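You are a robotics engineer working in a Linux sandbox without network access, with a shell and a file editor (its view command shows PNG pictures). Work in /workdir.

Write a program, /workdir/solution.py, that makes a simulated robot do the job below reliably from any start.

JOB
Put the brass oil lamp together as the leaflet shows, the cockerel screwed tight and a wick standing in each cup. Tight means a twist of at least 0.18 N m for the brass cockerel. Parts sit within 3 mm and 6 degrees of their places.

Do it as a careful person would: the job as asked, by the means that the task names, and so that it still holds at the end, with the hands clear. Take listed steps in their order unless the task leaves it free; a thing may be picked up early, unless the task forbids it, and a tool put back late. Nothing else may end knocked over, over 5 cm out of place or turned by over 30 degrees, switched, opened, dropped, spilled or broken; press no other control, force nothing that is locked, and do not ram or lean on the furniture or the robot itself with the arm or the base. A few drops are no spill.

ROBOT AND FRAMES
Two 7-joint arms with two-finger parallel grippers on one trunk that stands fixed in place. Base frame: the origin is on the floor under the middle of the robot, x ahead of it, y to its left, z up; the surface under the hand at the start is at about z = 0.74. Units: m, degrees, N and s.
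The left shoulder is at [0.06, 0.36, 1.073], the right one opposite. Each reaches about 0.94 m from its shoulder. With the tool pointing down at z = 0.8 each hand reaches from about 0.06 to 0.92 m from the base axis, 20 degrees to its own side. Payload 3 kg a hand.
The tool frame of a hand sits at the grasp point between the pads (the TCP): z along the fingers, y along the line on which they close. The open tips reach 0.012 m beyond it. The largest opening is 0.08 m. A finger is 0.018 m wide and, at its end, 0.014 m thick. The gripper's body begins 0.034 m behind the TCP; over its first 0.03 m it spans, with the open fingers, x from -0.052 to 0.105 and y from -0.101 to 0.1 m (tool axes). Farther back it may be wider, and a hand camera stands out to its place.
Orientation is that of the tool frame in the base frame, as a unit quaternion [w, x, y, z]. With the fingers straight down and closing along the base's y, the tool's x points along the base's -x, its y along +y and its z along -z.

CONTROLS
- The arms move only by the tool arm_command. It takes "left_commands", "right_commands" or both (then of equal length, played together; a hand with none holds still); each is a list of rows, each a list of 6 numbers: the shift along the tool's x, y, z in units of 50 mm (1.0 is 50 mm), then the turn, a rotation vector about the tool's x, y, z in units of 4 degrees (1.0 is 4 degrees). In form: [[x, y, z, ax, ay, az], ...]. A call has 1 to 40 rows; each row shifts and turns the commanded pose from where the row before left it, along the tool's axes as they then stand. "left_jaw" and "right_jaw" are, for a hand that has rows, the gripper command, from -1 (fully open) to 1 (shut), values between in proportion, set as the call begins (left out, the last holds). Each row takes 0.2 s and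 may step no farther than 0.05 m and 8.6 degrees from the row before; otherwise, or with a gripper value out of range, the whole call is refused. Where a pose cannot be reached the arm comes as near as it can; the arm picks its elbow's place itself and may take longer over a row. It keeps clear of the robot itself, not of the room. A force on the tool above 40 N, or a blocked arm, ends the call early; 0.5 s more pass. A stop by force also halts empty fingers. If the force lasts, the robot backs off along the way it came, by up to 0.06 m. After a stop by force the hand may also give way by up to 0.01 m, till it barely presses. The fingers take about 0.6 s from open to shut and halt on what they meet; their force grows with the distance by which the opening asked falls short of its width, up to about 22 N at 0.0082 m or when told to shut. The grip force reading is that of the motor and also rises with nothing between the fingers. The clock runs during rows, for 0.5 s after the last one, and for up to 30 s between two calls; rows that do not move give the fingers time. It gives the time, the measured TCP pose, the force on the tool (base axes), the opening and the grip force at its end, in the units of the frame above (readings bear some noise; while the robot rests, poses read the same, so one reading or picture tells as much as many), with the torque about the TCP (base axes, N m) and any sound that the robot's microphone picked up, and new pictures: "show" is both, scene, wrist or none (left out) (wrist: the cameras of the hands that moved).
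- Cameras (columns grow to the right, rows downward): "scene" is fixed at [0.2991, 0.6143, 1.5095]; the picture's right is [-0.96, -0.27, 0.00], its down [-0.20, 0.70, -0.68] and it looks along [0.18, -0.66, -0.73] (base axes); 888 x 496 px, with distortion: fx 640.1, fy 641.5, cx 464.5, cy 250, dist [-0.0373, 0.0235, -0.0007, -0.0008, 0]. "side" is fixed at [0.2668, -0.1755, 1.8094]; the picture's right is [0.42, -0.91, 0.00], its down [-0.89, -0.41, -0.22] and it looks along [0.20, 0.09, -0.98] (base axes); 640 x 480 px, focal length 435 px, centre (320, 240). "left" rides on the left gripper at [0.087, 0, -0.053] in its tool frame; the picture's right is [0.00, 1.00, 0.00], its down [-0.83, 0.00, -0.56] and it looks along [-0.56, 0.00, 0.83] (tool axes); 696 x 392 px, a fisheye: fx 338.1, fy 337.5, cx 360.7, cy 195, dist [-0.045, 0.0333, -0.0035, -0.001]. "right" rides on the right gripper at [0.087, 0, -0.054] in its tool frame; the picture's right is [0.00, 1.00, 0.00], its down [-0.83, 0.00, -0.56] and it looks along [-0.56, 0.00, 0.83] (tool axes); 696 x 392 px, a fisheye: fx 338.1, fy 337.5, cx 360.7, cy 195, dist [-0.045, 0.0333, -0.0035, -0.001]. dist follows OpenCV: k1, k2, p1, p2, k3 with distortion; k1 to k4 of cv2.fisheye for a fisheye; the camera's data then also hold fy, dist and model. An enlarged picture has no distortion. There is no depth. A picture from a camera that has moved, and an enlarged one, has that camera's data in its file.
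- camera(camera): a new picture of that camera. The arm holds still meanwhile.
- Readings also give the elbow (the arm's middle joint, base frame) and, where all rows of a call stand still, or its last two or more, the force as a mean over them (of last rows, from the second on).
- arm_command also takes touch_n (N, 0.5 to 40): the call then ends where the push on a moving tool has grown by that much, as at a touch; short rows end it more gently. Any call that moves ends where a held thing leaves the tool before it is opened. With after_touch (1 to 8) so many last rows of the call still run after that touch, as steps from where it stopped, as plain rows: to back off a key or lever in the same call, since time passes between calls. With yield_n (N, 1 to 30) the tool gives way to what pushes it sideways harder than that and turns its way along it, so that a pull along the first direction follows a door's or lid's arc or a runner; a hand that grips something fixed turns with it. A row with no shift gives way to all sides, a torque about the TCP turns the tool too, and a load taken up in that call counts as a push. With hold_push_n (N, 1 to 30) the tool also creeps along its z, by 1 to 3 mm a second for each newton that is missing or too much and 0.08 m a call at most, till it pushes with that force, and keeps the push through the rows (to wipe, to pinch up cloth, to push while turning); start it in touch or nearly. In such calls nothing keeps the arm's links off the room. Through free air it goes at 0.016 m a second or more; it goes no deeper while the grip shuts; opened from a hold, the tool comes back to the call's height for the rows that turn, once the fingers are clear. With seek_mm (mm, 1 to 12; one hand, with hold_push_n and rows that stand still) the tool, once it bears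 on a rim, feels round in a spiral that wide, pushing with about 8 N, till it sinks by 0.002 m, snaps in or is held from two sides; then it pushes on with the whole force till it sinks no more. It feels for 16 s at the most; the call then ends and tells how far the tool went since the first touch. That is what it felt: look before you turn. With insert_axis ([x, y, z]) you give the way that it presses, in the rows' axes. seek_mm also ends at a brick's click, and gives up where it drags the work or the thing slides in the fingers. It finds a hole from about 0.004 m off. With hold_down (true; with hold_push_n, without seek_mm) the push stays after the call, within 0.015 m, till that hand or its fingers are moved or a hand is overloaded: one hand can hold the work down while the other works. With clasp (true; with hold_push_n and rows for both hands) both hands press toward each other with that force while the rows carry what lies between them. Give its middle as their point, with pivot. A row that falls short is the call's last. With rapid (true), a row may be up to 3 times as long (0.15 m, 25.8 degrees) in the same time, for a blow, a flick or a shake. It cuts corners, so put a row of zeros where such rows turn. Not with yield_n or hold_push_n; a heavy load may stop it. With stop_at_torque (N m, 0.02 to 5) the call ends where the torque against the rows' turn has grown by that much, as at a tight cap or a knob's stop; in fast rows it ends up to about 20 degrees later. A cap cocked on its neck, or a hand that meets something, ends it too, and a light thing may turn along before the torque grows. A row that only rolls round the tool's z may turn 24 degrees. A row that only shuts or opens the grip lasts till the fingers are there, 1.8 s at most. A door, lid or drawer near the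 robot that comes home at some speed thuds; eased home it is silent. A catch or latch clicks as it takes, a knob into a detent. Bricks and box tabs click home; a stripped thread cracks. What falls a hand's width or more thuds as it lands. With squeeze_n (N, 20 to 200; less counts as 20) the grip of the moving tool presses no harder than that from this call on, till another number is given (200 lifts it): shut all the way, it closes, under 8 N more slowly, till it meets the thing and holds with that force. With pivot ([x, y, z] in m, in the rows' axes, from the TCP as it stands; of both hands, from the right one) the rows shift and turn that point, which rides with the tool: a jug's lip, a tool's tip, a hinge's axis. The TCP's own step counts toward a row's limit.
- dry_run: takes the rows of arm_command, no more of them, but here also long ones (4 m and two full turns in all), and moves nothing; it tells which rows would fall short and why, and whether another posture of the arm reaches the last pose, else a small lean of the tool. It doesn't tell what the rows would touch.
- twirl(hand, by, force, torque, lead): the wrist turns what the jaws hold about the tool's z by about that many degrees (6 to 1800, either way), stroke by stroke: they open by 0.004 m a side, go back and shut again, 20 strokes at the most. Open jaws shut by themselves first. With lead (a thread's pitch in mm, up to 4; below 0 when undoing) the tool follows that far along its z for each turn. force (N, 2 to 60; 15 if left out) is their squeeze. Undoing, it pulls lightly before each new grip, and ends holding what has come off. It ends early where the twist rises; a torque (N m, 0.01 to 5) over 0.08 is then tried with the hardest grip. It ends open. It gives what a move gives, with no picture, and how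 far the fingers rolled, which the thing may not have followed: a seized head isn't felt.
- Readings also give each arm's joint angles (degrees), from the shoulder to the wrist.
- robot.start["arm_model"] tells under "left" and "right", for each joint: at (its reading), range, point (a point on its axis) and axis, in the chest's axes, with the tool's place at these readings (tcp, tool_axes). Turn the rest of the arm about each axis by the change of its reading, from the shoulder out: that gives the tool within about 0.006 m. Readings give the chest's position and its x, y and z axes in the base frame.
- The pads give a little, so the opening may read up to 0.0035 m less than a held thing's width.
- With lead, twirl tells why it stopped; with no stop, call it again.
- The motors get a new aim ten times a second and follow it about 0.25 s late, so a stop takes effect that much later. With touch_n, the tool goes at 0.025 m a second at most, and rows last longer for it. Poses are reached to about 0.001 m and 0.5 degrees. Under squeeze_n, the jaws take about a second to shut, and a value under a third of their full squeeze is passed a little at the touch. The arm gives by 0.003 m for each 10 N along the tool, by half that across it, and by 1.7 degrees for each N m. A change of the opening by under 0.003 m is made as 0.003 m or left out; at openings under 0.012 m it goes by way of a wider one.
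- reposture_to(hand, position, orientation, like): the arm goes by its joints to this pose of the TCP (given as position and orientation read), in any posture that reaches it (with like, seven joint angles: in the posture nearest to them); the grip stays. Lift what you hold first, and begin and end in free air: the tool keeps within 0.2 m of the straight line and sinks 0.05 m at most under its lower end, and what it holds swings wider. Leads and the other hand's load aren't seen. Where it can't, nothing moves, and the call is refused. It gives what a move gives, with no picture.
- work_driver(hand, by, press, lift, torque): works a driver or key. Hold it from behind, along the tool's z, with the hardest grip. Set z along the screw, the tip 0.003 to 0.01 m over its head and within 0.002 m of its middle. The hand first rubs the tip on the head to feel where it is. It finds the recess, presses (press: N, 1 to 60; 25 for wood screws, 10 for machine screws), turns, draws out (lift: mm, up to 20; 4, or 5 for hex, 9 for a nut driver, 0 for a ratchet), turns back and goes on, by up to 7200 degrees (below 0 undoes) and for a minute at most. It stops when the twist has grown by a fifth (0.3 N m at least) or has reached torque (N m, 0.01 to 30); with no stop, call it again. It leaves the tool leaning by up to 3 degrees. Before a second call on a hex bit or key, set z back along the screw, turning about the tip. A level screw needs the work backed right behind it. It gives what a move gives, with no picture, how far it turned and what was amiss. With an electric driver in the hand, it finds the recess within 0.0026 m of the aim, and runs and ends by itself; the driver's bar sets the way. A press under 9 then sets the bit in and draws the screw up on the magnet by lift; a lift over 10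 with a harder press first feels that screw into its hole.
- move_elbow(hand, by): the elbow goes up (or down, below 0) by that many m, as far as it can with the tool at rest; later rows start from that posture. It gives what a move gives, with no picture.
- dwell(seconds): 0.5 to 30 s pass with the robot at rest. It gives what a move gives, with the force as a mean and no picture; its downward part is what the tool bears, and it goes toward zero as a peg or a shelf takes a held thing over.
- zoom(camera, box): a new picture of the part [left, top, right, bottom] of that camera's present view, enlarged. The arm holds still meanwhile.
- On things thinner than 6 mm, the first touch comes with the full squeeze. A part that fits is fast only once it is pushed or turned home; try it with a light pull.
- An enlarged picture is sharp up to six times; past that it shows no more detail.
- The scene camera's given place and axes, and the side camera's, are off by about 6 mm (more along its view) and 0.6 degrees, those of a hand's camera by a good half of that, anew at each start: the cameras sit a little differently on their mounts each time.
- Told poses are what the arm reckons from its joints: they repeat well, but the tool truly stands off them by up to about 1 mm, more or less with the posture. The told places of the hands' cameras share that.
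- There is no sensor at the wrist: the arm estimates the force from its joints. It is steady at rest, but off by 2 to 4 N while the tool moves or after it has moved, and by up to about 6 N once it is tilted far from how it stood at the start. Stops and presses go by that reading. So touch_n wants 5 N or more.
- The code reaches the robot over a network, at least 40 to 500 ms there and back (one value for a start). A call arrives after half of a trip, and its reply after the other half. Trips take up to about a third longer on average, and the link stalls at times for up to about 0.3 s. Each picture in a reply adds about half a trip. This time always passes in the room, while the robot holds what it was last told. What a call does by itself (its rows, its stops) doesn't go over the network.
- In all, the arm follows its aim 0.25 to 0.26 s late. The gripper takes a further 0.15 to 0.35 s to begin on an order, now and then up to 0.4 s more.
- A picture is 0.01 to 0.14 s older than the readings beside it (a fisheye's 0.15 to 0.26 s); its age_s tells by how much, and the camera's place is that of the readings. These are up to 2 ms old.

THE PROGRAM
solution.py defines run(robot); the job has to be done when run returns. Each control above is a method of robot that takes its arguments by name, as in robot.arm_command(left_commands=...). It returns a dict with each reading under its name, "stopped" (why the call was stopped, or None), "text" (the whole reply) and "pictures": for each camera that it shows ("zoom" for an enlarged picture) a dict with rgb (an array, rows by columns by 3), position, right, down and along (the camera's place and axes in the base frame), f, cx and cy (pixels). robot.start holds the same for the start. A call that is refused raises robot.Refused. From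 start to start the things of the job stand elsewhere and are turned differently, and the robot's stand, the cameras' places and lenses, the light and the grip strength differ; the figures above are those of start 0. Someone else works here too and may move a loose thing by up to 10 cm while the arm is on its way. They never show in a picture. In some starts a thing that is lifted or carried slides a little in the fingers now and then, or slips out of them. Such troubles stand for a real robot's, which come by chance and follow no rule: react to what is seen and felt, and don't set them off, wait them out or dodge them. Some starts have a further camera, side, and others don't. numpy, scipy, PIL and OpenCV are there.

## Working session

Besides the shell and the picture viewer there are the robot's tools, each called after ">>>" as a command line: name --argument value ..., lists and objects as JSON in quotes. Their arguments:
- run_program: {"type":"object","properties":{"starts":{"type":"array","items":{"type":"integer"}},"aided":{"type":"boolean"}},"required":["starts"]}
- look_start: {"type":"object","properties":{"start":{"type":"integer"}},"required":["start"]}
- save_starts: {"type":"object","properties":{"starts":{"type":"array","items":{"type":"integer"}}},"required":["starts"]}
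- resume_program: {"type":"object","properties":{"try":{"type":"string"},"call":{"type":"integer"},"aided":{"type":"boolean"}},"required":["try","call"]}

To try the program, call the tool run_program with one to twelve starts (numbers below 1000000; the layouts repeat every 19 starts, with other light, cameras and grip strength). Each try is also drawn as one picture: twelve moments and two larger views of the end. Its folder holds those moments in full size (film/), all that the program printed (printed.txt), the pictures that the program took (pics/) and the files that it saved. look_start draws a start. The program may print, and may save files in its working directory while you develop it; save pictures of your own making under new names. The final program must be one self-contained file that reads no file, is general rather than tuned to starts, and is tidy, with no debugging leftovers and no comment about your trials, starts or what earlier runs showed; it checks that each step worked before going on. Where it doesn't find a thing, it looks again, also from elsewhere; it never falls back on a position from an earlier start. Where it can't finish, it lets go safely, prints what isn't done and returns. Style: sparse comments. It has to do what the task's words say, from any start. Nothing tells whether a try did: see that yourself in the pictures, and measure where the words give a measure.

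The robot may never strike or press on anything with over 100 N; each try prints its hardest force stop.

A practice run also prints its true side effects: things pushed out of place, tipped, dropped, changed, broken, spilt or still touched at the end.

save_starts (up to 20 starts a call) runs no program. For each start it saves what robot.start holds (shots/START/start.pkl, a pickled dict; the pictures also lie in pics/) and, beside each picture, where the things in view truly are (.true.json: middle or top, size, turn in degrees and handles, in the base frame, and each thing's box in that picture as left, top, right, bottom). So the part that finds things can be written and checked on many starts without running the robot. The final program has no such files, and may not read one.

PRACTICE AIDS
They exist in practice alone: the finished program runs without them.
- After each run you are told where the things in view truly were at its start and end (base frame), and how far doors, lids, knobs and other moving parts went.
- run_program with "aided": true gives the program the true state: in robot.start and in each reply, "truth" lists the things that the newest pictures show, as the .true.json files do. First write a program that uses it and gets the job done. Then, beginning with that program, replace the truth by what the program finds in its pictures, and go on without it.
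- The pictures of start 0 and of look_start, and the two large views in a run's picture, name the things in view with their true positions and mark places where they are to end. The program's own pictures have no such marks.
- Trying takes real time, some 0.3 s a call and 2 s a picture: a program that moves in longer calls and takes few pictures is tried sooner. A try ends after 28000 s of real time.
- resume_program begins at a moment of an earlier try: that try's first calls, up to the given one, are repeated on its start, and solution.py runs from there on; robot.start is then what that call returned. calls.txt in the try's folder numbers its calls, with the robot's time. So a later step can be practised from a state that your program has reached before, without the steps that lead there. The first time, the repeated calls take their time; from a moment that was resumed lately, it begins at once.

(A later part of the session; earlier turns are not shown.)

```bash
cd /workdir; cat src/d_survey.py src/e_hand.py src/f_arms.py
```

```text
# ---------------------------------------------------------------- survey

COUNT = {"foot": 1, "bulbous stem": 1, "crown": 1, "ribbed stem": 1, "cockerel": 1, "cup": 5, "wick": 5}
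RADIUS = {"foot": 0.066, "bulbous stem": 0.022, "crown": 0.082, "ribbed stem": 0.0135, "cockerel": 0.024,
          "cup": 0.022, "wick": 0.009}
HEIGHT = {"foot": 0.182, "bulbous stem": 0.056, "crown": 0.022, "ribbed stem": 0.042, "cockerel": 0.068,
          "cup": 0.022, "wick": 0.034}
SYMMETRY = {"crown": 72, "cockerel": 180}
UPRIGHT = frame()


def corners_of(shape):
    return np.vstack([carry(pose, facet) for piece, pose in shape for facet in piece.facets])


def settled(kind, turned):
    """The part, turned like that, standing on the plane z = 0 with its middle over the origin."""
    lowest = corners_of(placed(SHAPES[kind], turned))[:, 2].min()
    return shifted(turned, (*(-turned[:2, 2] * HEIGHT[kind] / 2), -lowest))


# The ways in which a part can lie after a fall, its top tipped toward x.
FALLEN = {kind: [settled(kind, frame(y=tip, z=spin)) for tip, spin in ways] for kind, ways in {
    "bulbous stem": [(105, 0), (75, 0), (180, 0)], "crown": [(180, 0)], "ribbed stem": [(90, 0)],
    "cockerel": [(102, 90), (102, -90), (79, 180), (90, 0), (169, 180)], "cup": [(180, 0), (44, 0), (18, 0)],
    "wick": [(108, 0), (90, 0)]}.items()}


@dataclass(eq=False)
class Part:
    kind: str
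    pose: np.ndarray
    rest: np.ndarray = field(default_factory=lambda: UPRIGHT)
    strength: float = 1.0

    @property
    def shape(self):
        return placed(SHAPES[self.kind], self.pose @ self.rest)

    @property
    def fallen(self):
        return lean(self.rest) > 1

    @property
    def lying(self):
        return 1 < lean(self.rest) < 179

    @property
    def radius(self):
        return max(RADIUS[self.kind], HEIGHT[self.kind] / 2 * self.lying)

    @property
    def headings(self):
        """The turns that it takes to tell the part's own."""
        if self.lying or self.kind == "cockerel":
            return range(-80, 100 if self.kind == "ribbed stem" else 280, 20)
        return range(0, 72, 6) if self.kind == "crown" else None


def lying_at(kind, pose, strength=1.0):
    base = frame((*carry(pose, HEIGHT[kind] / 2 * UP)[:2], TABLE), z=bearing(pose[:, 2]))
    return Part(kind, base, inv(base) @ pose, strength)


def disc(radius):
    return cv2.getStructuringElement(cv2.MORPH_ELLIPSE, (2 * radius + 1,) * 2)


def silhouette(view, shape, border=6):
    """The shape's mask in the picture and the pixel at which that mask begins."""
    sizes = np.cumsum([len(facet) for piece, _ in shape for facet in piece.facets])
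    pixels = np.clip(view.pixels(corners_of(shape)), -300, 1000)
    origin = np.floor(pixels.min(0)).astype(int) - border
    mask = np.zeros((pixels.max(0) - origin + border + 1).astype(int)[::-1], np.uint8)
    for facet in np.split(np.round((pixels - origin) * 8).astype(np.int32), sizes[:-1]):
        cv2.fillConvexPoly(mask, cv2.convexHull(facet), 1, shift=3)
    return mask, origin


def window(image, origin, size):
    shift = np.float32([[1, 0, -origin[0]], [0, 1, -origin[1]]])
    return cv2.warpAffine(image, shift, (int(size[0]), int(size[1])), flags=cv2.INTER_NEAREST)


def painted(view, shape):
    mask, origin = silhouette(view, shape)
    return window(mask, -origin, view.rgb.shape[1::-1])


class Overview:
    """A wide picture sorted into table wood, brass and white; `blind` is where known things stand in the way."""

    def __init__(self, view):
        self.view = view
        logs = np.log(cv2.GaussianBlur(view.rgb.astype(np.float32), (0, 0), 0.7) + 6)
        tones = np.dstack([logs[..., 1] - logs[..., 2], logs[..., 0] - logs[..., 1], logs[..., 1]])
        brown = (tones[..., 0] > 0.05) & (tones[..., 0] < 0.45) & (tones[..., 1] > 0.2) & (tones[..., 1] < 0.6)
        yellow, red, bright = np.moveaxis(tones - np.median(tones[brown] if brown.any() else tones[0], 0), 2, 0)
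        brass = ((yellow > 0.4) & (red > -0.45)) | ((yellow > -0.02) & (view.rgb[..., 0] > 240) & (red < 0))
        brass = cv2.morphologyEx(np.uint8(brass), cv2.MORPH_CLOSE, disc(1))
        self.brass = np.uint8(ndimage.binary_fill_holes(brass))
        self.white = np.uint8((bright > 0.42) & (red < -0.13) & (yellow < 0.05)) & ~self.brass
        yellow, red = (cv2.GaussianBlur(tone, (0, 0), 1.2) for tone in (yellow, red))
        self.wood = np.uint8((np.abs(yellow) < 0.3) & (red > -0.16) & (red < 0.3) & (bright < 0.6))
        self.blind = np.uint8(view.rgb.max(2) < 8)

    def ignore(self, shape):
        self.blind |= cv2.dilate(painted(self.view, shape), disc(4))
        for mask in (self.brass, self.white, self.wood):
            mask &= ~self.blind

    def bare_table(self):
        """Wood that joins up with the open table; the inside of a vessel's rim may have the same colour."""
        wood = cv2.erode(self.wood, disc(3))
        rims = cv2.dilate(1 - (self.wood | cv2.dilate(self.brass | self.blind, disc(3))), disc(2))
        for rim in cv2.findContours(rims, cv2.RETR_LIST, cv2.CHAIN_APPROX_SIMPLE)[0]:
            if max(cv2.boundingRect(rim)[2:]) < 100:
                cv2.fillConvexPoly(wood, cv2.convexHull(rim), 0)
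        _, labels, boxes, _ = cv2.connectedComponentsWithStats(wood, connectivity=4)
        return cv2.dilate(np.uint8((boxes[labels, 4] > 4000) & (labels > 0)), disc(2))

    def sees(self, point):
        pixel = self.view.pixels(point)
        return bool(self.view.shows(pixel, 15)) and not self.blind[int(pixel[1]), int(pixel[0])]

    def sightings(self, model):
        """Where the outline of a part that rests like the model matches a patch of its colour."""
        mask = self.white if model.kind == "wick" else self.brass
        shape = model.shape[:1] if model.kind == "foot" else model.shape
        _, _, boxes, middles = cv2.connectedComponentsWithStats(mask)
        found = []
        for box, middle in zip(boxes[1:], middles[1:]):
            spot = self.view.on_level(middle, TABLE + 0.015)[0]
            if box[4] < 25 or not 0.2 < spot[0] < 1.05 or abs(spot[1]) > 0.6:
                continue
            for heading in model.headings or [0]:
                pose = frame((*spot[:2], TABLE), z=heading)
                inside, origin = silhouette(self.view, placed(shape, pose))
                if not 0.3 < box[4] / inside.sum() < (30 if model.fallen else 8):
                    break
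                around = cv2.dilate(inside, disc(4)) - cv2.dilate(inside, disc(1))
                corner, size = box[:2] - 14, np.maximum(box[2:4] + 28, np.array(inside.shape[::-1]) + 14)
                filled, spilt, wood = (
                    cv2.matchTemplate(np.float32(window(image, corner, size)), np.float32(stencil / stencil.sum()),
                                      cv2.TM_CCORR) for image, stencil in ((mask, inside), (mask, around),
                                                                           (self.wood, around)))
                score = filled - spilt - np.maximum(0.5 - wood, 0) * 1.5
                for peak in np.argwhere((score == cv2.dilate(score, disc(5))) & (score > 0.4))[:8]:
                    at = self.view.on_level(self.view.pixels(spot) + corner + peak[::-1] - origin, spot[2])[0]
                    found.append(Part(model.kind, shifted(pose, at - spot), model.rest, float(score[tuple(peak)])))
        return strongest(found, lambda a, b: apart(a.pose, b.pose) < 0.015)


def strongest(parts, clash, counts=None):
    kept = []
    for part in sorted(parts, key=lambda p: -p.strength):
        enough = counts is not None and sum(other.kind == part.kind for other in kept) >= counts.get(part.kind, 0)
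        if not enough and not any(clash(part, other) for other in kept):
            kept.append(part)
    return kept


def agreed(overviews, kind, rest=UPRIGHT):
    """Sightings merged over the pictures, and weighed by how many of those that could show them do."""
    seen = [overview.sightings(Part(kind, frame(), rest)) for overview in overviews]
    found = []
    for part in itertools.chain(*seen):
        same = [next((p for p in sightings if apart(p.pose, part.pose) < 0.016), None) for sightings in seen]
        missed = sum(p is None and o.sees(part.pose[:3, 3] + 0.015 * UP) for p, o in zip(same, overviews))
        same = [p for p in same if p]
        scores = np.array([p.strength for p in same])
        pose = same[np.argmax(scores)].pose.copy()
        pose[:3, 3] = np.average([p.pose[:3, 3] for p in same], 0, (scores - 0.35) ** 3)
        found.append(Part(kind, pose, rest, np.sort([0.4, 0.4, *scores])[-3:].mean() - 0.015 * missed))
    return found


def overlap(a, b):
    return apart(a.pose, b.pose) < 0.8 * (RADIUS[a.kind] + RADIUS[b.kind])


class Surroundings:
    """The table top, and what else stands there: whatever no picture shows to be empty space over bare table."""
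    CELL, CORNER, SIZE = 0.005, np.array([0.1, -0.75, TABLE]), (210, 300)
    LEVELS = np.r_[0:0.15:0.01, 0.15:0.28:0.02]

    def __init__(self, overviews, parts):
        ground = np.insert(np.moveaxis(np.indices(self.SIZE), 0, 2), 2, 0, axis=2) * self.CELL + self.CORNER
        cells = ground + self.LEVELS[:, None, None, None] * UP
        bare, other = [], []
        for overview in overviews:
            pixels, table = overview.view.pixels(cells), overview.bare_table()
            bare.append(sample(table, pixels) > 0)
            other.append(sample(1 - (table | cv2.dilate(overview.brass, disc(3)) | overview.blind), pixels) > 0)
        empty = np.any(bare, 0)
        own = np.any([norm(ground - p.pose[:3, 3], axis=2) < p.radius + 0.012 for p in parts], 0)
        self.table = own | (np.sum(bare, 0)[0] >= np.maximum(np.sum(other, 0)[0], 1))
        front = np.percentile(self.table.argmax(0)[self.table.any(0)], 60)
        beyond = (np.arange(self.SIZE[0]) > front + 4)[:, None]
        solid = ~own & np.any(other, 0)[0] & np.logical_and.accumulate(~empty)
        hiding = 0
        for overview, seen in zip(overviews, other):
            eye = overview.view.pose[:3, 3]
            behind = eye + (cells - eye) * ((TABLE - eye[2]) / np.minimum(cells[..., 2:] - eye[2], -0.01))
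            hiding = hiding + (seen & (sample(np.uint8(self.table), self.cell_of(behind)[..., 1::-1]) > 0))
        raised = (hiding >= 2) & (np.sum(other, 0) >= 3) & ~empty & ~own & (self.LEVELS < 0.15)[:, None, None]
        solid, raised = (ndimage.binary_opening(v & beyond, np.ones((1, 3, 3))) for v in (solid, raised))
        solid |= ndimage.binary_dilation(raised, disc(2)[None]) & ~own
        self.heights = ndimage.grey_closing((solid * (self.LEVELS + 0.005)[:, None, None]).max(0), 5)
        # The tall things are leaflets, whose sheets lean back from their front edges.
        tall = ndimage.binary_dilation(self.heights > 0.19, iterations=10, mask=self.heights > 0.06)
        depth = ndimage.maximum_filter1d(np.cumsum(tall, 0), 15, axis=1) * self.CELL
        self.heights = np.where(tall, np.minimum(self.heights, 0.015 + depth / np.tan(np.radians(19))), self.heights)
        filled = self.heights[::2, ::2, None] > np.arange(0, 0.28, 2 * self.CELL)
        skin = filled & ~ndimage.binary_erosion(filled, np.ones((3, 3, 3)), border_value=1)
        self.points = np.argwhere(skin) * 2 * self.CELL + self.CORNER + self.CELL * UP

    def cell_of(self, points):
        return (points - self.CORNER) / self.CELL

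    def way_out(self, point):
        """The level direction away from what stands close by the point; zero in the open."""
        cells = np.argwhere(self.heights > 0) - self.cell_of(point)[:2]
        return unit(np.r_[-cells[norm(cells, axis=1) < 0.06 / self.CELL].sum(0), 0])

    def table_share(self, point, radius):
        row, col = np.round(self.cell_of(point)[:2]).astype(int)
        half = int(radius / self.CELL) + 1
        patch = window(np.uint8(self.table), (col - half, row - half), (2 * half + 1,) * 2)
        return patch[disc(half) > 0].mean()


# ---------------------------------------------------------------- the hand and arm

FLIP = frame(y=180)
SIDE = {"left": 1, "right": -1}
SHOULDER = {hand: np.array([0.06, 0.36 * side, 1.073]) for hand, side in SIDE.items()}
UPPER_ARM, FOREARM, WRIST_OFFSET, HAND_LENGTH = 0.327, 0.393, 0.088, 0.207
STRETCH = (0.20, 0.712)
ROLL_MIDDLE, ROLL_HALF = -45, 164

# Ranges of x, y and z in the tool's axes (mm); a finger's y counts from its pad.
FINGER_BLOCKS = [((-9, 9), (0, 14.5), (-6, 12)), ((-10, 10), (4, 20), (-15, -6)), ((-11, 11), (10, 27), (-34, -15))]
HAND_BLOCKS = [
    ((-21, 21), (-102, 102), (-46, -33)), ((-31, 31), (-102, 102), (-115, -46)), ((-53, -30), (-17, 17), (-82, -43)),
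    ((26, 92), (-14, 14), (-99, -68)), ((83, 99), (-14, 14), (-85, -48)), ((73, 106), (-14, 14), (-80, -55)),
    ((95, 113), (-14, 14), (-76, -62)), ((-72, 46), (-70, 70), (-160, -115)), ((-48, 48), (-48, 48), (-260, -160))]


def tool_at(point, yaw, tilt=0.0):
    """Fingers down; the camera is on the side away from `yaw`, and a positive tilt raises it."""
    return frame(point, z=yaw, y=tilt) @ FLIP


def yaw_of(tool):
    return bearing(tool[:, 1]) - 90


def drawn_back(tool, distance):
    return shifted(tool, -distance * tool[:3, 2])


def fingers(gap):
    """The fingers as a shape that hides things from the hand's camera."""
    one = [(Slab([(x[0], z[0]), (x[1], z[0]), (x[1], z[1]), (x[0], z[1])], y[1] - y[0]),
            frame((0, gap / 2 + sum(y) / 2000, 0))) for x, y, z in FINGER_BLOCKS]
    return one + placed(one, frame(z=180))


def off_hand(points, tool, gap, plenty):
    """How far the hand is from the nearest of the points, as a share of `plenty`."""
    blocks = np.array(HAND_BLOCKS + FINGER_BLOCKS) / 1000
    blocks[len(HAND_BLOCKS):, 1] += gap / 2
    x, y, z = carry(inv(tool), points).T
    local = np.array([x, np.abs(y), z])[:, (z < 0.012 + plenty) & (np.abs(y) < 0.102 + plenty) & (np.abs(x) < 0.14)]
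    over = np.maximum(np.maximum(blocks[..., :1] - local, local - blocks[..., 1:]), 0)
    return np.sqrt((over ** 2).sum(1).min(initial=plenty ** 2)) / plenty


def lowest(tool):
    """The height of the hand's lowest corner while its fingers close level."""
    corners = [corner for block in HAND_BLOCKS + FINGER_BLOCKS for corner in itertools.product(*block)]
    return carry(tool, np.array(corners) / 1000)[:, 2].min()


def off_line(points, start, end):
    points, way = np.atleast_2d(points) - start, end - start
    return norm(points - np.clip(points @ way / (way @ way + 1e-12), 0, 1)[:, None] * way, axis=1)


class Posture:
    """About how the arm stands with its tool at a pose and its elbow up."""

    def __init__(self, hand, tool):
        self.axis = tool[:3, 2]
        self.flange = tool[:3, 3] - HAND_LENGTH * self.axis
        self.elbow = SHOULDER[hand] + 0.1 * UP
        for _ in range(2):
            inward = self.elbow - self.flange
            self.inward = unit(inward - (inward @ self.axis) * self.axis)
            self.wrist = self.flange + WRIST_OFFSET * self.inward
            self.stretch = norm(self.wrist - SHOULDER[hand])
            line = (self.wrist - SHOULDER[hand]) / self.stretch
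            along = min((self.stretch ** 2 + UPPER_ARM ** 2 - FOREARM ** 2) / (2 * self.stretch), UPPER_ARM)
            rise = 0.7 * np.sqrt(max(UPPER_ARM ** 2 - along ** 2, 0))
            self.elbow = SHOULDER[hand] + along * line + rise * unit(UP - line[2] * line)
        self.bend = bearing((self.elbow - self.wrist) @ np.c_[-self.axis, self.inward])
        roll = SIDE[hand] * bearing(self.inward @ tool[:3, :2])
        roll = ROLL_MIDDLE + wrap(roll - ROLL_MIDDLE)
        self.roll_spare = ROLL_HALF - abs(roll - ROLL_MIDDLE)
        self.outward = bearing(line)
        about = self.outward + SIDE[hand] * roll
        self.yaw = about + wrap(yaw_of(tool) - about)

    def clearance(self, points):
        across = 0.06 * np.cross(self.axis, self.inward)
        links = (self.flange, self.wrist), (self.wrist - across, self.wrist + across), (self.wrist, self.elbow)
        return min(off_line(points, *link).min(initial=1.0) for link in links) - 0.07


# ---------------------------------------------------------------- moving and looking

TRAVEL, LOOKOUT = 1.07, 1.045
PARKED = {hand: tool_at((0.33, 0.56 * side, 1.10), 0) for hand, side in SIDE.items()}
EASY_JOINTS = [0, 0, 0, 120, 0, 60, 0]
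STILL = [0.0] * 6


class Setback(Exception):
    """A step did not go as planned."""


def overhead(hand, tool):
    """The tool at travelling height, drawn toward the shoulder as far as the arm needs."""
    high = shifted(tool, max(TRAVEL - tool[2, 3], 0) * UP)
    posture = Posture(hand, high)
    return shifted(high, 1.05 * min(STRETCH[1] - 0.03 - posture.stretch, 0) * toward(posture.outward))


def leg(hand, start, end):
    """Poses a row apart from start to end, turning the way round that the wrist allows."""
    turn = Posture(hand, end).yaw - Posture(hand, start).yaw
    rest = Rotation.from_matrix((inv(start) @ frame(z=-turn) @ end)[:3, :3]).as_rotvec()
    way = end[:3, 3] - start[:3, 3]
    count = int(max(norm(way) / 0.045, np.hypot(turn, np.degrees(norm(rest))) / 7.8)) + 1
    poses = []
    for share in np.arange(1, count + 1) / count:
        poses.append(frame(z=turn * share) @ start @ twist([0, 0, 0, *(rest * share)]))
        poses[-1][:3, 3] = start[:3, 3] + way * share
    return poses


def route(hand, start, end):
    across = leg(hand, overhead(hand, start), overhead(hand, end))
    return [overhead(hand, pose) for pose in (start, *across[4:-2:5], end)] + [end]


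def rows_through(poses):
    steps = [inv(a) @ b for a, b in zip(poses, poses[1:])]
    return [np.r_[step[:3, 3] / 0.05, Rotation.from_matrix(step[:3, :3]).as_rotvec(degrees=True) / 4].tolist()
            for step in steps]


class Arms:
    def __init__(self, robot):
        self.robot, self.now = robot, robot.start
        self.mount = {hand: np.zeros(6) for hand in HANDS}
        self.camera = {}
        self.loads = {}  # by hand: the part that it carries, in the tool's frame

    def tool(self, hand):
        pose = frame(self.now[f"{hand}_position"])
        pose[:3, :3] = Rotation.from_quat(np.roll(self.now[f"{hand}_orientation"], -1)).as_matrix()
        return pose

    def gap(self, hand):
        return self.now[f"{hand}_finger_gap"]

    def torque(self, hand):
        return self.now[f"{hand}_moment"][2]

    def in_the_way(self, hand):
        """What of its own the hand's camera sees."""
        load = self.loads.get(hand)
        return placed(fingers(self.gap(hand)) + (load.shape if load else []), self.tool(hand))

    def play(self, rows, gap=None, **options):
        """Plays each hand's rows and lets the arms settle; False if something stopped them."""
        count = max(map(len, rows.values())) + 1
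        if gap is not None:
            options.update({f"{hand}_jaw": float(np.clip(1 - gap / 0.04, -1, 1)) for hand in rows})
        for first in range(0, count, 40):
            self.now = self.robot.arm_command(**options, **{
                f"{hand}_commands": (own + [STILL] * count)[:count][first:first + 40] for hand, own in rows.items()})
            if self.now["stopped"]:
                return False
        return True

    def rows(self, hand, stops):
        poses = [self.tool(hand)]
        for stop in stops:
            poses += leg(hand, poses[-1], stop)
        return rows_through(poses)

    def reach(self, hand, *stops, within=0.002, touch=7):
        """Goes slowly through the stops; False if it ends short of the last, at a touch or at the arm's limit."""
        untouched = self.play({hand: self.rows(hand, stops)}, touch_n=touch)
        return mismatch(self.tool(hand), stops[-1])[0] < (0.006 if untouched else within)

    def go(self, hand, *stops, **options):
        if not self.play({hand: self.rows(hand, stops)}, **options):
            raise Setback(self.now["stopped"])
        if not alike(self.tool(hand), stops[-1], 0.012, 4):
            raise Setback(f"the {hand} arm fell short")

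    def go_both(self, ends):
        if not self.play({hand: self.rows(hand, route(hand, self.tool(hand), end)) for hand, end in ends.items()}):
            raise Setback(self.now["stopped"])

    def jaws(self, hand, gap):
        self.play({hand: []}, gap)

    def park(self, hand):
        if apart(self.tool(hand), PARKED[hand]) > 0.02:
            self.go(hand, *route(hand, self.tool(hand), PARKED[hand]))

    def make_way(self, hand):
        self.park(HANDS[hand == "left"])

    def travel(self, hand, end, gap=None):
        self.make_way(hand)
        self.go(hand, *route(hand, self.tool(hand), end)[:-1], gap=gap)
        sideways = toward(Posture(hand, self.tool(hand)).outward + 90)
        if abs((self.now[f"{hand}_elbow"] - SHOULDER[hand]) @ sideways) > 0.06:
            self.now = self.robot.move_elbow(hand=hand, by=0.3)
        self.go(hand, end)

    def reaches(self, hand, stops):
        poses = [self.tool(hand), *route(hand, self.tool(hand), stops[0]), *stops[1:]]
        return "fall short" not in self.robot.dry_run(**{f"{hand}_commands": rows_through(poses)})["text"]

    def unwind(self, hand):
        """Gives an arm that has run into a joint's end an easy posture, high over the table."""
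        x, y = self.tool(hand)[:2, 3]
        end = overhead(hand, tool_at((x, y, TRAVEL + 0.08), bearing(self.tool(hand)[:3, 3] - SHOULDER[hand])))
        self.now = self.robot.reposture_to(hand=hand, position=end[:3, 3].tolist(), like=EASY_JOINTS,
                                           orientation=np.roll(Rotation.from_matrix(end[:3, :3]).as_quat(), 1).tolist())

    def look(self, hand):
        self.now = self.now | self.robot.camera(camera=hand)
        view = View(self.now["pictures"][hand], self.mount[hand])
        self.camera[hand] = view, inv(self.tool(hand)) @ view.told
        return view

    def eye(self, hand, tool):
        return tool @ self.camera[hand][1] @ twist(self.mount[hand])

    def zoom(self, hand, shape, margin):
        view, points = self.camera[hand][0], corners_of(shape)
        points = np.vstack([points + margin * toward(side) for side in range(0, 360, 90)])
        pixels = view.lens(carry(inv(self.eye(hand, self.tool(hand))), points))
        size = np.array(view.rgb.shape[1::-1])
        low, high = np.clip([pixels.min(0) - 6, pixels.max(0) + 6], 0, size)
        half = np.clip((high - low).max() / 2, 58, size[1] / 2 - 1)
        middle = np.clip((low + high) / 2, half, size - half)
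        box = [int(v) for v in (*(middle - half), *(middle + half))]
        self.now = self.now | self.robot.zoom(camera=hand, box=box)
        return View(self.now["pictures"]["zoom"], self.mount[hand])

    def viewpoints(self, hand, point, tilts):
        """Poses high over the table from which the hand's camera faces the point, in the order of their roll."""
        poses = {}
        for yaw, tilt in itertools.product(range(0, 360, 15), tilts):
            tool = tool_at(LOOKOUT * UP, yaw, tilt)
            way, eye = self.eye(hand, tool)[:3, 2:].T
            tool = shifted(tool, point - eye - way * (point - eye)[2] / way[2])
            posture = Posture(hand, tool)
            if posture.roll_spare > 20 and STRETCH[0] + 0.06 < posture.stretch < STRETCH[1] - 0.025:
                poses.setdefault(yaw, tool)
        return sorted(poses.values(), key=lambda tool: Posture(hand, tool).yaw)
```

```bash
cd /workdir; cat src/g_plan.py
```

```text
# ---------------------------------------------------------------- planning

STACK = {"foot": 0.0, "bulbous stem": 0.050, "crown": 0.106, "ribbed stem": 0.128, "cockerel": 0.170}
PLACES = [(kind, frame(height * UP)) for kind, height in STACK.items()] + [
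    (kind, shifted(ring, height * UP)) for kind, height in (("cup", 0.105), ("wick", 0.116)) for ring in RINGS]
FOOT, CROWN, COCKEREL = (list(STACK).index(kind) for kind in ("foot", "crown", "cockerel"))
ROD_TIP = TABLE + HEIGHT["foot"]
ROD_GRIP_FLOOR = ROD_TIP - 0.031

# Where along its axis a part is taken, and how wide it is there.
HOLD = {"foot": (0.157, 0.008), "bulbous stem": (0.0545, 0.0265), "crown": (0.020, 0.0265),
        "ribbed stem": (0.033, 0.0265), "cockerel": (0.050, 0.008), "cup": (0.019, 0.0428), "wick": (0.032, 0.005)}
FALLEN_HOLD = {"bulbous stem": (0.024, 0.043), "ribbed stem": (0.029, 0.0265), "cockerel": (0.012, 0.0295),
               "cup": (0.0185, 0.0428), "wick": (0.0128, 0.0165)}
EDGE_HOLD = (0.044, 0.008)
FALLEN_TILTS = [(50, 0), (-32, 180), (-26, 180), (38, 0), (0, 0), (0, 180), (24, 0), (24, 180), (44, 180)]
LEAST_EASE, FAIR_EASE = 0.1, 0.45
RIGHTS_ITSELF = 29
OVER_TABLE, OVER_ARMS = 0.0012, 0.008
ALL_ROUND = range(0, 360, 15)


def grips_on(kind, tilts):
    """Poses of the tool in the frame of a part that stands."""
    yaws = (0, 24, 48) if kind == "crown" else (0,)
    return [tool_at(HOLD[kind][0] * UP, yaw, tilt) for tilt in tilts for yaw in yaws]


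# Cups and wicks go in with the hand leaning off the cockerel.
FITTING_GRIPS = {kind: grips_on(kind, [0]) for kind in STACK} | {
    "foot": grips_on("foot", (0, 15, -15)), "cup": grips_on("cup", (-18, -24, -29)),
    "wick": grips_on("wick", (-24, -18, -30))}


def hold_on(part):
    if part.kind == "cockerel" and abs(part.rest[2, 0]) > 0.85:
        return EDGE_HOLD
    return (FALLEN_HOLD if part.fallen else HOLD).get(part.kind, HOLD[part.kind])


def opening_for(part):
    return hold_on(part)[1] + (0.022 if part.fallen or part.kind in ("foot", "cockerel") else 0.016)


def off_table(part, tools, opening):
    """Those of the tool's poses about a loose part that leave it free, raised as the table requires, as grips."""
    skin = skin_of(placed(SHAPES[part.kind], part.rest))
    tools = [shifted(tool, max(OVER_TABLE - lowest(tool), 0) * UP) for tool in tools]
    return [inv(part.rest) @ tool for tool in tools if off_hand(skin, tool, opening, 0.002) >= 1]


def any_grips(part):
    """All proper grips on a loose part. On a fallen one, those that lean farthest toward its top come first."""
    if not part.fallen and part.kind == "crown":
        return [shifted(tool, max(OVER_ARMS - lowest(tool), 0) * UP) for tool in grips_on("crown", (0, -14, -24, 30))]
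    if not part.fallen:
        return grips_on(part.kind, [0, -18, 18, -28, 32, 44] + [54, 62] * (part.kind == "wick"))
    if part.kind not in FALLEN_HOLD:
        return []
    point = carry(part.rest, hold_on(part)[0] * UP)
    tools = [drawn_back(tool_at(point, yaw, tilt), 0.004) for tilt, yaw in FALLEN_TILTS]
    return off_table(part, tools, opening_for(part))


def rough_grips(part, opening):
    """Grips from all sides that may turn the part, but are good for drawing it along."""
    height = 0.006 if part.fallen else HOLD[part.kind][0]
    tools = [tool_at(height * UP, yaw, tilt) for tilt in (0, 25, -20, -31, 46) for yaw in range(0, 360, 5)]
    return off_table(part, tools, opening)


def most_upright(kind, grip):
    """How a part in this grip rests when it is set as near upright as the table leaves room for the hand."""
    tips = sorted(np.radians(np.arange(-180, 180, 2)), key=abs)
    rests = (settled(kind, twist([0, 0, 0, *grip[:3, 1] * tip])) for tip in tips)
    return max(rests, key=lambda rest: min(lowest(rest @ grip), 2 * OVER_TABLE))


def bearer(place):
    return place - len(RINGS) if PLACES[place][0] == "wick" else CROWN


class Lamp:
    def __init__(self, pose):
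        self.pose, self.fitted, self.off_centre = pose, {FOOT}, set()
        self.beak, self.thread_left, self.tight = 0.0, 0.0, False

    def part(self, place):
        kind, own = PLACES[place]
        if place == COCKEREL:
            own = own @ frame(max(self.thread_left, 0) * UP, z=self.beak)
        return Part(kind, self.pose @ own)

    def shape(self, but=None):
        return [piece for place in self.fitted - {but} for piece in self.part(place).shape]

    def finished(self, but=()):
        """All that will stand there, with the cockerel facing every way."""
        parts = [self.part(place) for place in range(len(PLACES)) if place not in but]
        parts += [Part("cockerel", self.part(COCKEREL).pose @ frame(z=yaw)) for yaw in range(24, 360, 24)]
        return [piece for part in parts for piece in part.shape]

    def open_places(self):
        """The places of the leaflet's next step."""
        waiting = [place for place in range(len(PLACES)) if place not in self.fitted]
        return [place for place in waiting if PLACES[place][0] == PLACES[waiting[0]][0]]


class Station:
    """Where a part is taken up or let go, the yaws that the tool may have against it there, and what stands near."""

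    def __init__(self, part, room, things, yaws=None, sweep=0, place=None):
        self.part, self.sweep, self.place, self.opening = part, sweep, place, opening_for(part)
        self.yaws = yaws or range(0, 360, 360 if part.lying else SYMMETRY.get(part.kind, 15))
        at, things = part.pose[:3, 3], skin_of(things)
        self.skin, self.fixed = (points[(norm(points - at, axis=1) < 0.33) & (points[:, 2] > at[2] - 0.03)]
                                 for points in (thinned(things, 0.003), room.points))
        tall = np.vstack([things, room.points])
        self.tall = thinned(tall[(norm(tall - at, axis=1) < 0.5) & (tall[:, 2] > at[2] + 0.04)], 0.02)
        self.stances = {}

    def tool(self, grip, yaw):
        return self.part.pose @ frame(z=yaw) @ self.part.rest @ grip

    def eases(self, hand, tool):
        hover, _ = approach(tool)
        for pose in (tool, drawn_back(hover, -0.045), hover, (hover + overhead(hand, hover)) / 2):
            posture = Posture(hand, pose)
            yield min(posture.roll_spare / 45, 0.65 + posture.bend / 40)
            yield min((STRETCH[1] - posture.stretch) / 0.03, (posture.stretch - STRETCH[0]) / 0.06)
            yield off_hand(self.skin, pose, self.opening, 0.015)
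            yield off_hand(self.fixed, pose, self.opening, 0.025)
            yield posture.clearance(self.tall) / 0.03


def thinned(points, cell):
    return points[np.unique(np.floor(points / cell) @ (1e8, 1e4, 1), return_index=True)[1]]


def station_on(lamp, place, room):
    part = lamp.part(place)
    if part.kind not in STACK:
        things = lamp.finished(but=range(len(STACK) + place % len(RINGS), len(PLACES), len(RINGS)))
        return Station(part, room, things, range(135, 226, 15), place=place)
    part.pose[2, 3] = max(part.pose[2, 3], ROD_GRIP_FLOOR - HOLD[part.kind][0])
    if part.kind == "cockerel":
        return Station(part, room, [], ALL_ROUND, 180, place)
    return Station(part, room, [], place=place)


def approach(tool):
    """The poses from which the hand looks at a station, and from which it goes straight down to it."""
    above = shifted(tool, 0.015 * UP)
    return drawn_back(above, 0.085), above


@dataclass
class Way:
    ease: float
    hand: str
    source: Station
    take: np.ndarray
    goal: Station
    leave: np.ndarray


class Planner:
    def __init__(self):
        self.room, self.barred = None, []

    def ease(self, hand, station, tool, floor=0.0):
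        """The least reach and clearance on the way to the tool's pose; 1 is plenty, `floor` or less counts as 0."""
        if any(hand == other and alike(tool, pose, 0.012, 5) for other, pose in self.barred):
            return 0.0
        least = 1.0
        for value in station.eases(hand, tool):
            least = min(least, value)
            if least <= floor:
                return 0.0
        return least

    def stance(self, hand, station, grip):
        """The easiest pose of the tool at the station, with its ease."""
        key = hand, grip.tobytes()
        if key not in station.stances:
            best = 0.0, None
            if norm((station.part.pose[:3, 3] - SHOULDER[hand])[:2]) < 0.93:
                for yaw in sorted(station.yaws, key=lambda y: -Posture(hand, station.tool(grip, y)).roll_spare):
                    floor = max(best[0], LEAST_EASE)
                    ease = 1.0
                    for back in range(0, station.sweep + 1, 45):
                        ease = ease and min(ease, self.ease(hand, station, station.tool(grip, yaw - back), floor))
                    if ease > best[0]:
                        best = ease, station.tool(grip, yaw)
                    if ease >= 1:
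                        break
            station.stances[key] = best
        return station.stances[key]

    def access(self, station, grips):
        """For each hand, the ease of its best grip."""
        return [max((self.stance(hand, station, grip)[0] for grip in grips), default=0) for hand in HANDS]

    def way(self, source, goal, grips):
        ways = []
        for hand, (rank, grip) in itertools.product(HANDS, enumerate(grips)):
            first, take = self.stance(hand, source, grip)
            second, leave = self.stance(hand, goal, grip) if first else (0, None)
            if second:
                ease = (min(first, second) + 0.2 * max(first, second)) * 0.95 ** rank
                ways.append(Way(ease, hand, source, take, goal, leave))
        return max(ways, key=lambda way: way.ease, default=None)

    def best_way(self, sources, goals):
        """The easiest of the ways that together serve the most goals."""
        ways = [[self.way(source, goal, FITTING_GRIPS[goal.part.kind]) for goal in goals] for source in sources]
        worth = np.array([[1 + way.ease if way else 0 for way in row] for row in ways])
        row, col = max(zip(*linear_sum_assignment(worth, maximize=True)), key=lambda pair: worth[pair])
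        return ways[row][col]

    def lamp_at(self, point, wanted):
        """The lamp at the point with its crown turned for the best access; None if none has the wanted ease."""
        best = wanted, None
        for heading in range(0, 72, 12):
            lamp, eases = Lamp(frame(point, z=heading)), []
            for place in sorted(range(COCKEREL, len(PLACES)), key=lambda p: -lamp.part(p).pose[0, 3]):
                eases.append(self.access(station_on(lamp, place, self.room), FITTING_GRIPS[PLACES[place][0]]))
                if max(eases[-1]) < wanted:
                    break
            else:
                worth = min(map(max, eases)) + 0.2 * np.mean([sum(both) for both in eases])
                best = max(best, (worth, lamp), key=lambda pair: pair[0])
        return best[1]

    def spots(self, radius, step):
        """Points of the table with that much room about them."""
        grid = [np.array([x, y, TABLE]) for x in np.arange(0.3, 0.8, step) for y in np.arange(-0.42, 0.43, step)]
        return [spot for spot in grid if self.room.table_share(spot, radius) > 0.97]

    def clearance(self, start, end):
        """How far a stretch of line on the table keeps from what else stands there."""
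        return off_line(self.room.points[:, :2], start[:2], end[:2]).min(initial=1.0)
```

```bash
cd /workdir; cat src/h_bench.py
```

```text
# ---------------------------------------------------------------- what stands where

# Left hand's x, y, yaw and tilt; the right hand mirrors it.
SURVEY = [(0.42, 0.45, -45, 10), (0.38, 0.19, 0, 15), (0.60, 0.19, 0, 15), (0.70, 0.45, -80, 10)]
SEEN, CLEARLY_SEEN, PLAINLY_SEEN = 0.38, 0.45, 0.6
SURE_FROM_AFAR = {"cockerel": 0.7}
SURE_FROM_NEAR = {"wick": 0.68, "cup": 0.56}
ALLOWED_OFF = {"wick": 0.002, "cockerel": 0.008}
AS_IT_IS = range(0, 1, 8)


def standing(view, shape, pose, reach, screens=(), headings=None, depth_error=1e-5):
    """Fits an upright shape within `reach` of the pose, turned by about one of the headings (a range)."""
    step, turn = np.clip(reach / 10, 0.001, 0.0016), headings.step / 2 if headings else 0
    search = [span(reach, step)] * 2 + [span(1, 0.5) if turn else [0]]
    fits = [locate(view, shape, lambda x: shifted(pose, x[[0, 1, 3]]) @ frame(z=heading + turn * x[2]),
                   (reach, reach, 1, depth_error), search, screens, 800 * step) for heading in headings or [0]]
    best, score = max(fits, key=lambda fit: fit[1])
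    return shifted(best, (pose - best)[2, 3] * UP), score


def leaning(view, part, screens, roll=0):
    """Fits a lying part anew, free to tip and roll since it may lean on something."""
    half = HEIGHT[part.kind] / 2 * UP
    middle, attitude = carry(part.rest, half), frame() @ part.rest
    attitude[:3, 3] = 0

    def pose_of(x):
        return part.pose @ frame(middle + x[2:5], z=x[5], y=x[0]) @ attitude @ frame(-half, z=roll + x[1])

    rolls = span(32, 8) if part.kind == "cockerel" else [0]
    return lying_at(part.kind, *locate(view, SHAPES[part.kind], pose_of, (8, 10, 0.004, 0.004, 0.002, 5),
                                       [span(12, 4), rolls] + [span(0.004, 0.001)] * 2, screens))


def shows_sink(view, pose):
    match = Match(view, SINK, lambda _: inv(view.pose) @ pose @ frame(HEIGHT["ribbed stem"] * UP))
    return match.lay(None) and match.score(None) > SEEN


def any_way(view, part, reach, screens):
    """The best fit near the part; where it does not plainly rest as was thought, it may rest in any way."""
    fits = []
    for rest in [part.rest] + [rest for rest in (UPRIGHT, *FALLEN[part.kind]) if rest is not part.rest]:
        fit = Part(part.kind, frame(), rest)
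        fit.pose, fit.strength = standing(view, fit.shape, part.pose, reach, screens, fit.headings, 0.003)
        fits.append(fit)
        if fit.strength > (0.65 if fit.kind in STACK else 0.8):
            return fit
    free = [leaning(view, fit, screens) for fit in fits if fit.lying]
    if part.kind == "cockerel":
        best = max(free, key=lambda fit: fit.strength)
        free += [leaning(view, best, screens, roll) for roll in range(60, 360, 60)]
    return max(fits + free, key=lambda fit: fit.strength + 0.05 * (fit in fits) + 0.07 * (fit is fits[0]))


def spread_over(poses, count):
    return [poses[i] for i in np.unique(np.linspace(0, len(poses) - 1, count).round().astype(int))] if poses else []


class Bench:
    def __init__(self, arms):
        self.arms, self.lamp, self.loose = arms, Lamp(frame()), []
        self.planner = Planner()
        self.calibrated, self.doubted, self.surveys, self.mapped = set(), [], 0, False

    def survey(self):
        """Wide pictures of the table, from somewhat other places each time."""
        arms, shots = self.arms, []
        dx, dy, turn = np.array([0.04, 0.03, 20]) * np.sin(np.array([2.4, 0.9, 4.1]) * self.surveys)
        self.surveys += 1
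        for x, y, yaw, tilt in SURVEY:
            arms.go_both({hand: tool_at((x + dx, side * (y + abs(dy)), 1.1), side * (yaw + turn), tilt)
                          for hand, side in SIDE.items()})
            shots += [(arms.look(hand), arms.in_the_way(hand)) for hand in HANDS]
        return shots

    def take_stock(self):
        overviews = []
        for _ in range(2):
            shots = self.survey()
            fresh = [Overview(view) for view, _ in shots]
            self.find_lamp(fresh)
            for overview, (_, own) in zip(fresh, shots):
                overview.ignore(own)
                overview.ignore(self.lamp.shape())
            overviews += fresh
            self.find_loose(overviews)
            if not self.missing():
                break
        if not self.mapped:
            for overview, part in itertools.product(overviews, self.loose):
                overview.ignore(part.shape)
            self.planner.room = Surroundings(overviews, self.loose + [self.lamp.part(p) for p in self.lamp.fitted])
            self.mapped = not self.missing()

    def find_lamp(self, overviews):
        bases = agreed(overviews, "foot")
        if not bases:
            raise Setback("the foot is not in sight")
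        self.lamp.pose[:3, 3] = max(bases, key=lambda base: base.strength).pose[:3, 3]
        if len(self.calibrated) == len(HANDS):
            self.sight_lamp()
        for hand in HANDS:
            if hand not in self.calibrated:
                self.calibrate(hand)

    def wanted(self):
        """How many of each kind should lie about."""
        used = [PLACES[place][0] for place in self.lamp.fitted]
        return {kind: count - used.count(kind) for kind, count in COUNT.items() if count > used.count(kind)}

    def missing(self):
        found = [part.kind for part in self.loose]
        return [kind for kind, count in self.wanted().items() if found.count(kind) < count]

    def find_loose(self, overviews):
        """Books what plainly stands about. The rest may be hard to see, on the lamp after all, or fallen."""
        known = self.loose
        upright = [part for kind in self.wanted() for part in agreed(overviews, kind)]
        for part, old in itertools.product(upright, known):
            part.strength += 0.18 * (part.kind == old.kind and not old.fallen and apart(part.pose, old.pose) < 0.008)
        sure = [part for part in upright if part.strength > SURE_FROM_AFAR.get(part.kind, 0.78)]
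        self.loose = strongest(sure, overlap, self.wanted())
        self.verify([part for part in upright if part.strength > 0.62] + known)
        self.recount()
        for overview, part in itertools.product(overviews, self.loose):
            overview.ignore(part.shape)
        self.verify([part for kind in self.missing() for rest in (UPRIGHT, *FALLEN[kind])
                     for part in agreed(overviews, kind, rest)])

    def verify(self, candidates):
        """Looks closely at the likeliest candidates; those on what was bare table come first."""
        def new(part):
            return part.kind in self.missing() and not any(
                apart(part.pose, other.pose) < 0.012 if part.lying else overlap(part, other) for other in self.loose)

        def same(a, b):
            return a.kind == b.kind and overlap(a, b)

        for part in candidates:
            part.strength -= 0.1 * sum(same(part, other) for other in self.doubted)
            if self.mapped:
                part.strength -= 0.6 * (1 - self.planner.room.table_share(part.pose[:3, 3], 0.008))
        for part in itertools.islice(filter(new, strongest([p for p in candidates if p.strength > 0.35], same)), 6):
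            looks = itertools.islice(self.tour(part.pose[:3, 3] + 0.01 * UP, (5, 20, -10)), 3)
            seen = next(filter(None, (self.close_look(hand, part, 0.02) for hand in looks)), None)
            if seen and new(seen):
                self.loose.append(seen)
            else:
                self.doubted.append(part)

    def recount(self):
        """Looks at the open places from two sides while parts for them are missing."""
        lamp, looks = self.lamp, self.tour(self.lamp.pose[:3, 3] + 0.12 * UP, (20, 10, -10))
        for _ in range(2):
            places = [place for place in lamp.open_places() if PLACES[place][0] in self.missing()]
            if places and (hand := next(looks, None)):
                for place in places:
                    self.judge(place, self.examine(hand, place))

    def calibrate(self, hand):
        """Finds how the hand's camera sits on its mount, from the foot seen from all round."""
        arms, foot = self.arms, self.lamp.part(FOOT)
        shape, views, offsets = SHAPES["foot"], [], []
        for pose in spread_over(arms.viewpoints(hand, foot.pose[:3, 3] + 0.09 * UP, (10, -10, 25, 40)), 4):
            arms.travel(hand, pose)
            view = arms.zoom(hand, foot.shape, 0.02)
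            seen, score = locate(view, shape, lambda x: shifted(foot.pose, x), (0.02, 0.02, 0.01),
                                 [span(0.018, 0.002)] * 2 + [span(0.006, 0.003)], blur_mm=1.5)
            if score > CLEARLY_SEEN:
                views.append(view)
                offsets.append((seen - foot.pose)[:3, 3])
        if len(views) < 3:
            raise Setback("the foot is not where it was seen")
        rows = np.vstack([np.c_[np.eye(3)[:, :2], -view.told[:3, :3]] for view in views])
        first = np.linalg.solve(rows.T @ rows + np.diag([0, 0, 0.01, 0.01, 0.01]), rows.T @ np.concatenate(offsets))
        misses = np.concatenate(offsets) - rows @ first

        def placing(told, index):
            """x holds the foot's shift, the mount, and how far the arm stood off its told pose at each view."""
            return lambda x: inv(told @ twist(x[2:8])) @ shifted(foot.pose, (*x[:2], 0) + x[8 + 3 * index:][:3])

        x, _ = refine([Match(view, shape, placing(view.told, index)) for index, view in enumerate(views)],
                      [*first, 0, 0, 0, *misses], [0.02] * 2 + [0.005] * 3 + [0.008] * 3 + [0.0006] * len(misses),
                      (1.5, 1, 1, 0.7, 0.5, 0.4, 0.4, 0.4, 0.4))
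        if np.abs(x[8:]).max() > 0.003:
            raise Setback("the foot has moved")
        self.lamp.pose[:2, 3] += x[:2]
        arms.mount[hand][:] = x[2:8]
        self.calibrated.add(hand)

    def tour(self, point, tilts):
        """Brings one hand after another to places from which it sees the point."""
        for hand in sorted(HANDS, key=lambda h: norm(point - SHOULDER[h])):
            poses = spread_over(self.arms.viewpoints(hand, point, tilts), 5)
            for pose in sorted(poses, key=lambda p: mismatch(p, self.arms.tool(hand))[1])[:3]:
                self.arms.travel(hand, pose)
                yield hand

    def fit_lamp(self, hand, reach, headings):
        lamp = self.lamp
        view = self.arms.zoom(hand, lamp.shape(), reach)
        pose, score = standing(view, placed(lamp.shape(), inv(lamp.pose)), lamp.pose, reach,
                               self.arms.in_the_way(hand), headings if CROWN in lamp.fitted else None)
        if score > SEEN:
            lamp.pose = pose
        return score > SEEN

    def sight_lamp(self):
        for hand in self.tour(self.lamp.pose[:3, 3] + 0.1 * UP, (10, -10, 25)):
            if self.fit_lamp(hand, 0.016, range(-36, 36, 12)):
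                return
        raise Setback("the lamp is not where it was seen")

    def around(self, hand, part):
        """What may hide some of a loose part from the hand's camera."""
        others = [piece for other in self.loose if other is not part for piece in other.shape]
        return others + self.arms.in_the_way(hand) + (self.lamp.shape() if part.kind != "foot" else [])

    def close_look(self, hand, part, reach):
        """The loose part as the hand's camera shows it, or None."""
        view = self.arms.zoom(hand, part.shape, reach + 0.002)
        seen = any_way(view, part, reach, self.around(hand, part))
        if seen.kind == "ribbed stem" and not seen.lying:
            seen.rest = settled(seen.kind, FLIP) if shows_sink(view, seen.pose) else UPRIGHT
        return seen if seen.strength > SURE_FROM_NEAR.get(part.kind, SEEN) else None

    def sight_loose(self, hand, part):
        seen = self.close_look(hand, part, 0.012)
        if seen is None:
            self.doubted.append(part)
            raise Setback(f"the {part.kind} is not where it was seen")
        return seen

    def still_there(self, hand, part):
        view = self.arms.zoom(hand, part.shape, 0.005)
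        _, score = locate(view, placed(SHAPES[part.kind], part.rest), lambda x: shifted(part.pose, x), [0.002] * 3,
                          [span(0.002, 0.001)] * 3, self.around(hand, part))
        return score > SEEN

    def seat(self, hand, goal):
        """Where the origin of a part belongs at the station, by a close look at what is to bear it."""
        lamp = self.lamp
        if goal.part.kind in STACK:
            found = self.fit_lamp(hand, 0.005, AS_IT_IS)
        else:
            found = self.fit_bearer(hand, self.zoom_place(hand, goal.place), goal.place)
        if not found:
            raise Setback(f"the place for the {goal.part.kind} is not as it was seen")
        return np.array([*lamp.part(goal.place).pose[:2, 3], goal.part.pose[2, 3]])

    def zoom_place(self, hand, place):
        part = self.lamp.part(place)
        cup = self.lamp.part(bearer(place)).shape if part.kind == "wick" else []
        return self.arms.zoom(hand, part.shape + cup, 0.007)

    def fit_bearer(self, hand, view, place):
        """Shifts the lamp's pose so that the ring or cup under the place lies as the picture shows it."""
        lamp, under = self.lamp, self.lamp.part(bearer(place))
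        screens = lamp.shape(but=bearer(place)) + self.arms.in_the_way(hand)
        pose, score = standing(view, SHAPES[under.kind], under.pose, 0.006, screens)
        if score > CLEARLY_SEEN:
            lamp.pose = shifted(lamp.pose, (pose - under.pose)[:3, 3])
        return score > CLEARLY_SEEN

    def examine(self, hand, place):
        """The part at its place as the hand's camera shows it, or None."""
        view, kind = self.zoom_place(hand, place), PLACES[place][0]
        if kind == "wick" and not self.fit_bearer(hand, view, place):
            return None
        screens = self.lamp.shape(but=place) + self.arms.in_the_way(hand)
        headings = {CROWN: range(-36, 36, 12), COCKEREL: range(0, 360, 20)}.get(place)
        reach = 0.012 if kind == "wick" else 0.008
        pose, score = standing(view, SHAPES[kind], self.lamp.part(place).pose, reach, screens, headings)
        return Part(kind, pose) if score > (SEEN if kind in STACK else PLAINLY_SEEN) else None

    def judge(self, place, seen):
        """Books the place as filled or not. A wick off the middle of its cup fills it, but is to be set right."""
        lamp = self.lamp
        lamp.fitted.discard(place)
        lamp.off_centre.discard(place)
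        if seen is None:
            return False
        if apart(seen.pose, lamp.part(place).pose) > ALLOWED_OFF.get(seen.kind, 0.004):
            if seen.kind != "wick":
                return False
            lamp.off_centre.add(place)
        lamp.fitted.add(place)
        if place == CROWN:
            lamp.pose = shifted(seen.pose, -STACK["crown"] * UP)
        if place == COCKEREL:
            lamp.beak = bearing((inv(lamp.pose) @ seen.pose)[:, 0])
        return True

    def confirm(self, hand, place):
        """Checks a place, from elsewhere too if need be."""
        looks = itertools.chain([hand], self.tour(self.lamp.part(place).pose[:3, 3] + 0.02 * UP, (25, 10, -10)))
        if not self.judge(place, next(filter(None, (self.examine(hand, place) for hand in looks)), None)):
            raise Setback(f"the {PLACES[place][0]} is not in its place")
```

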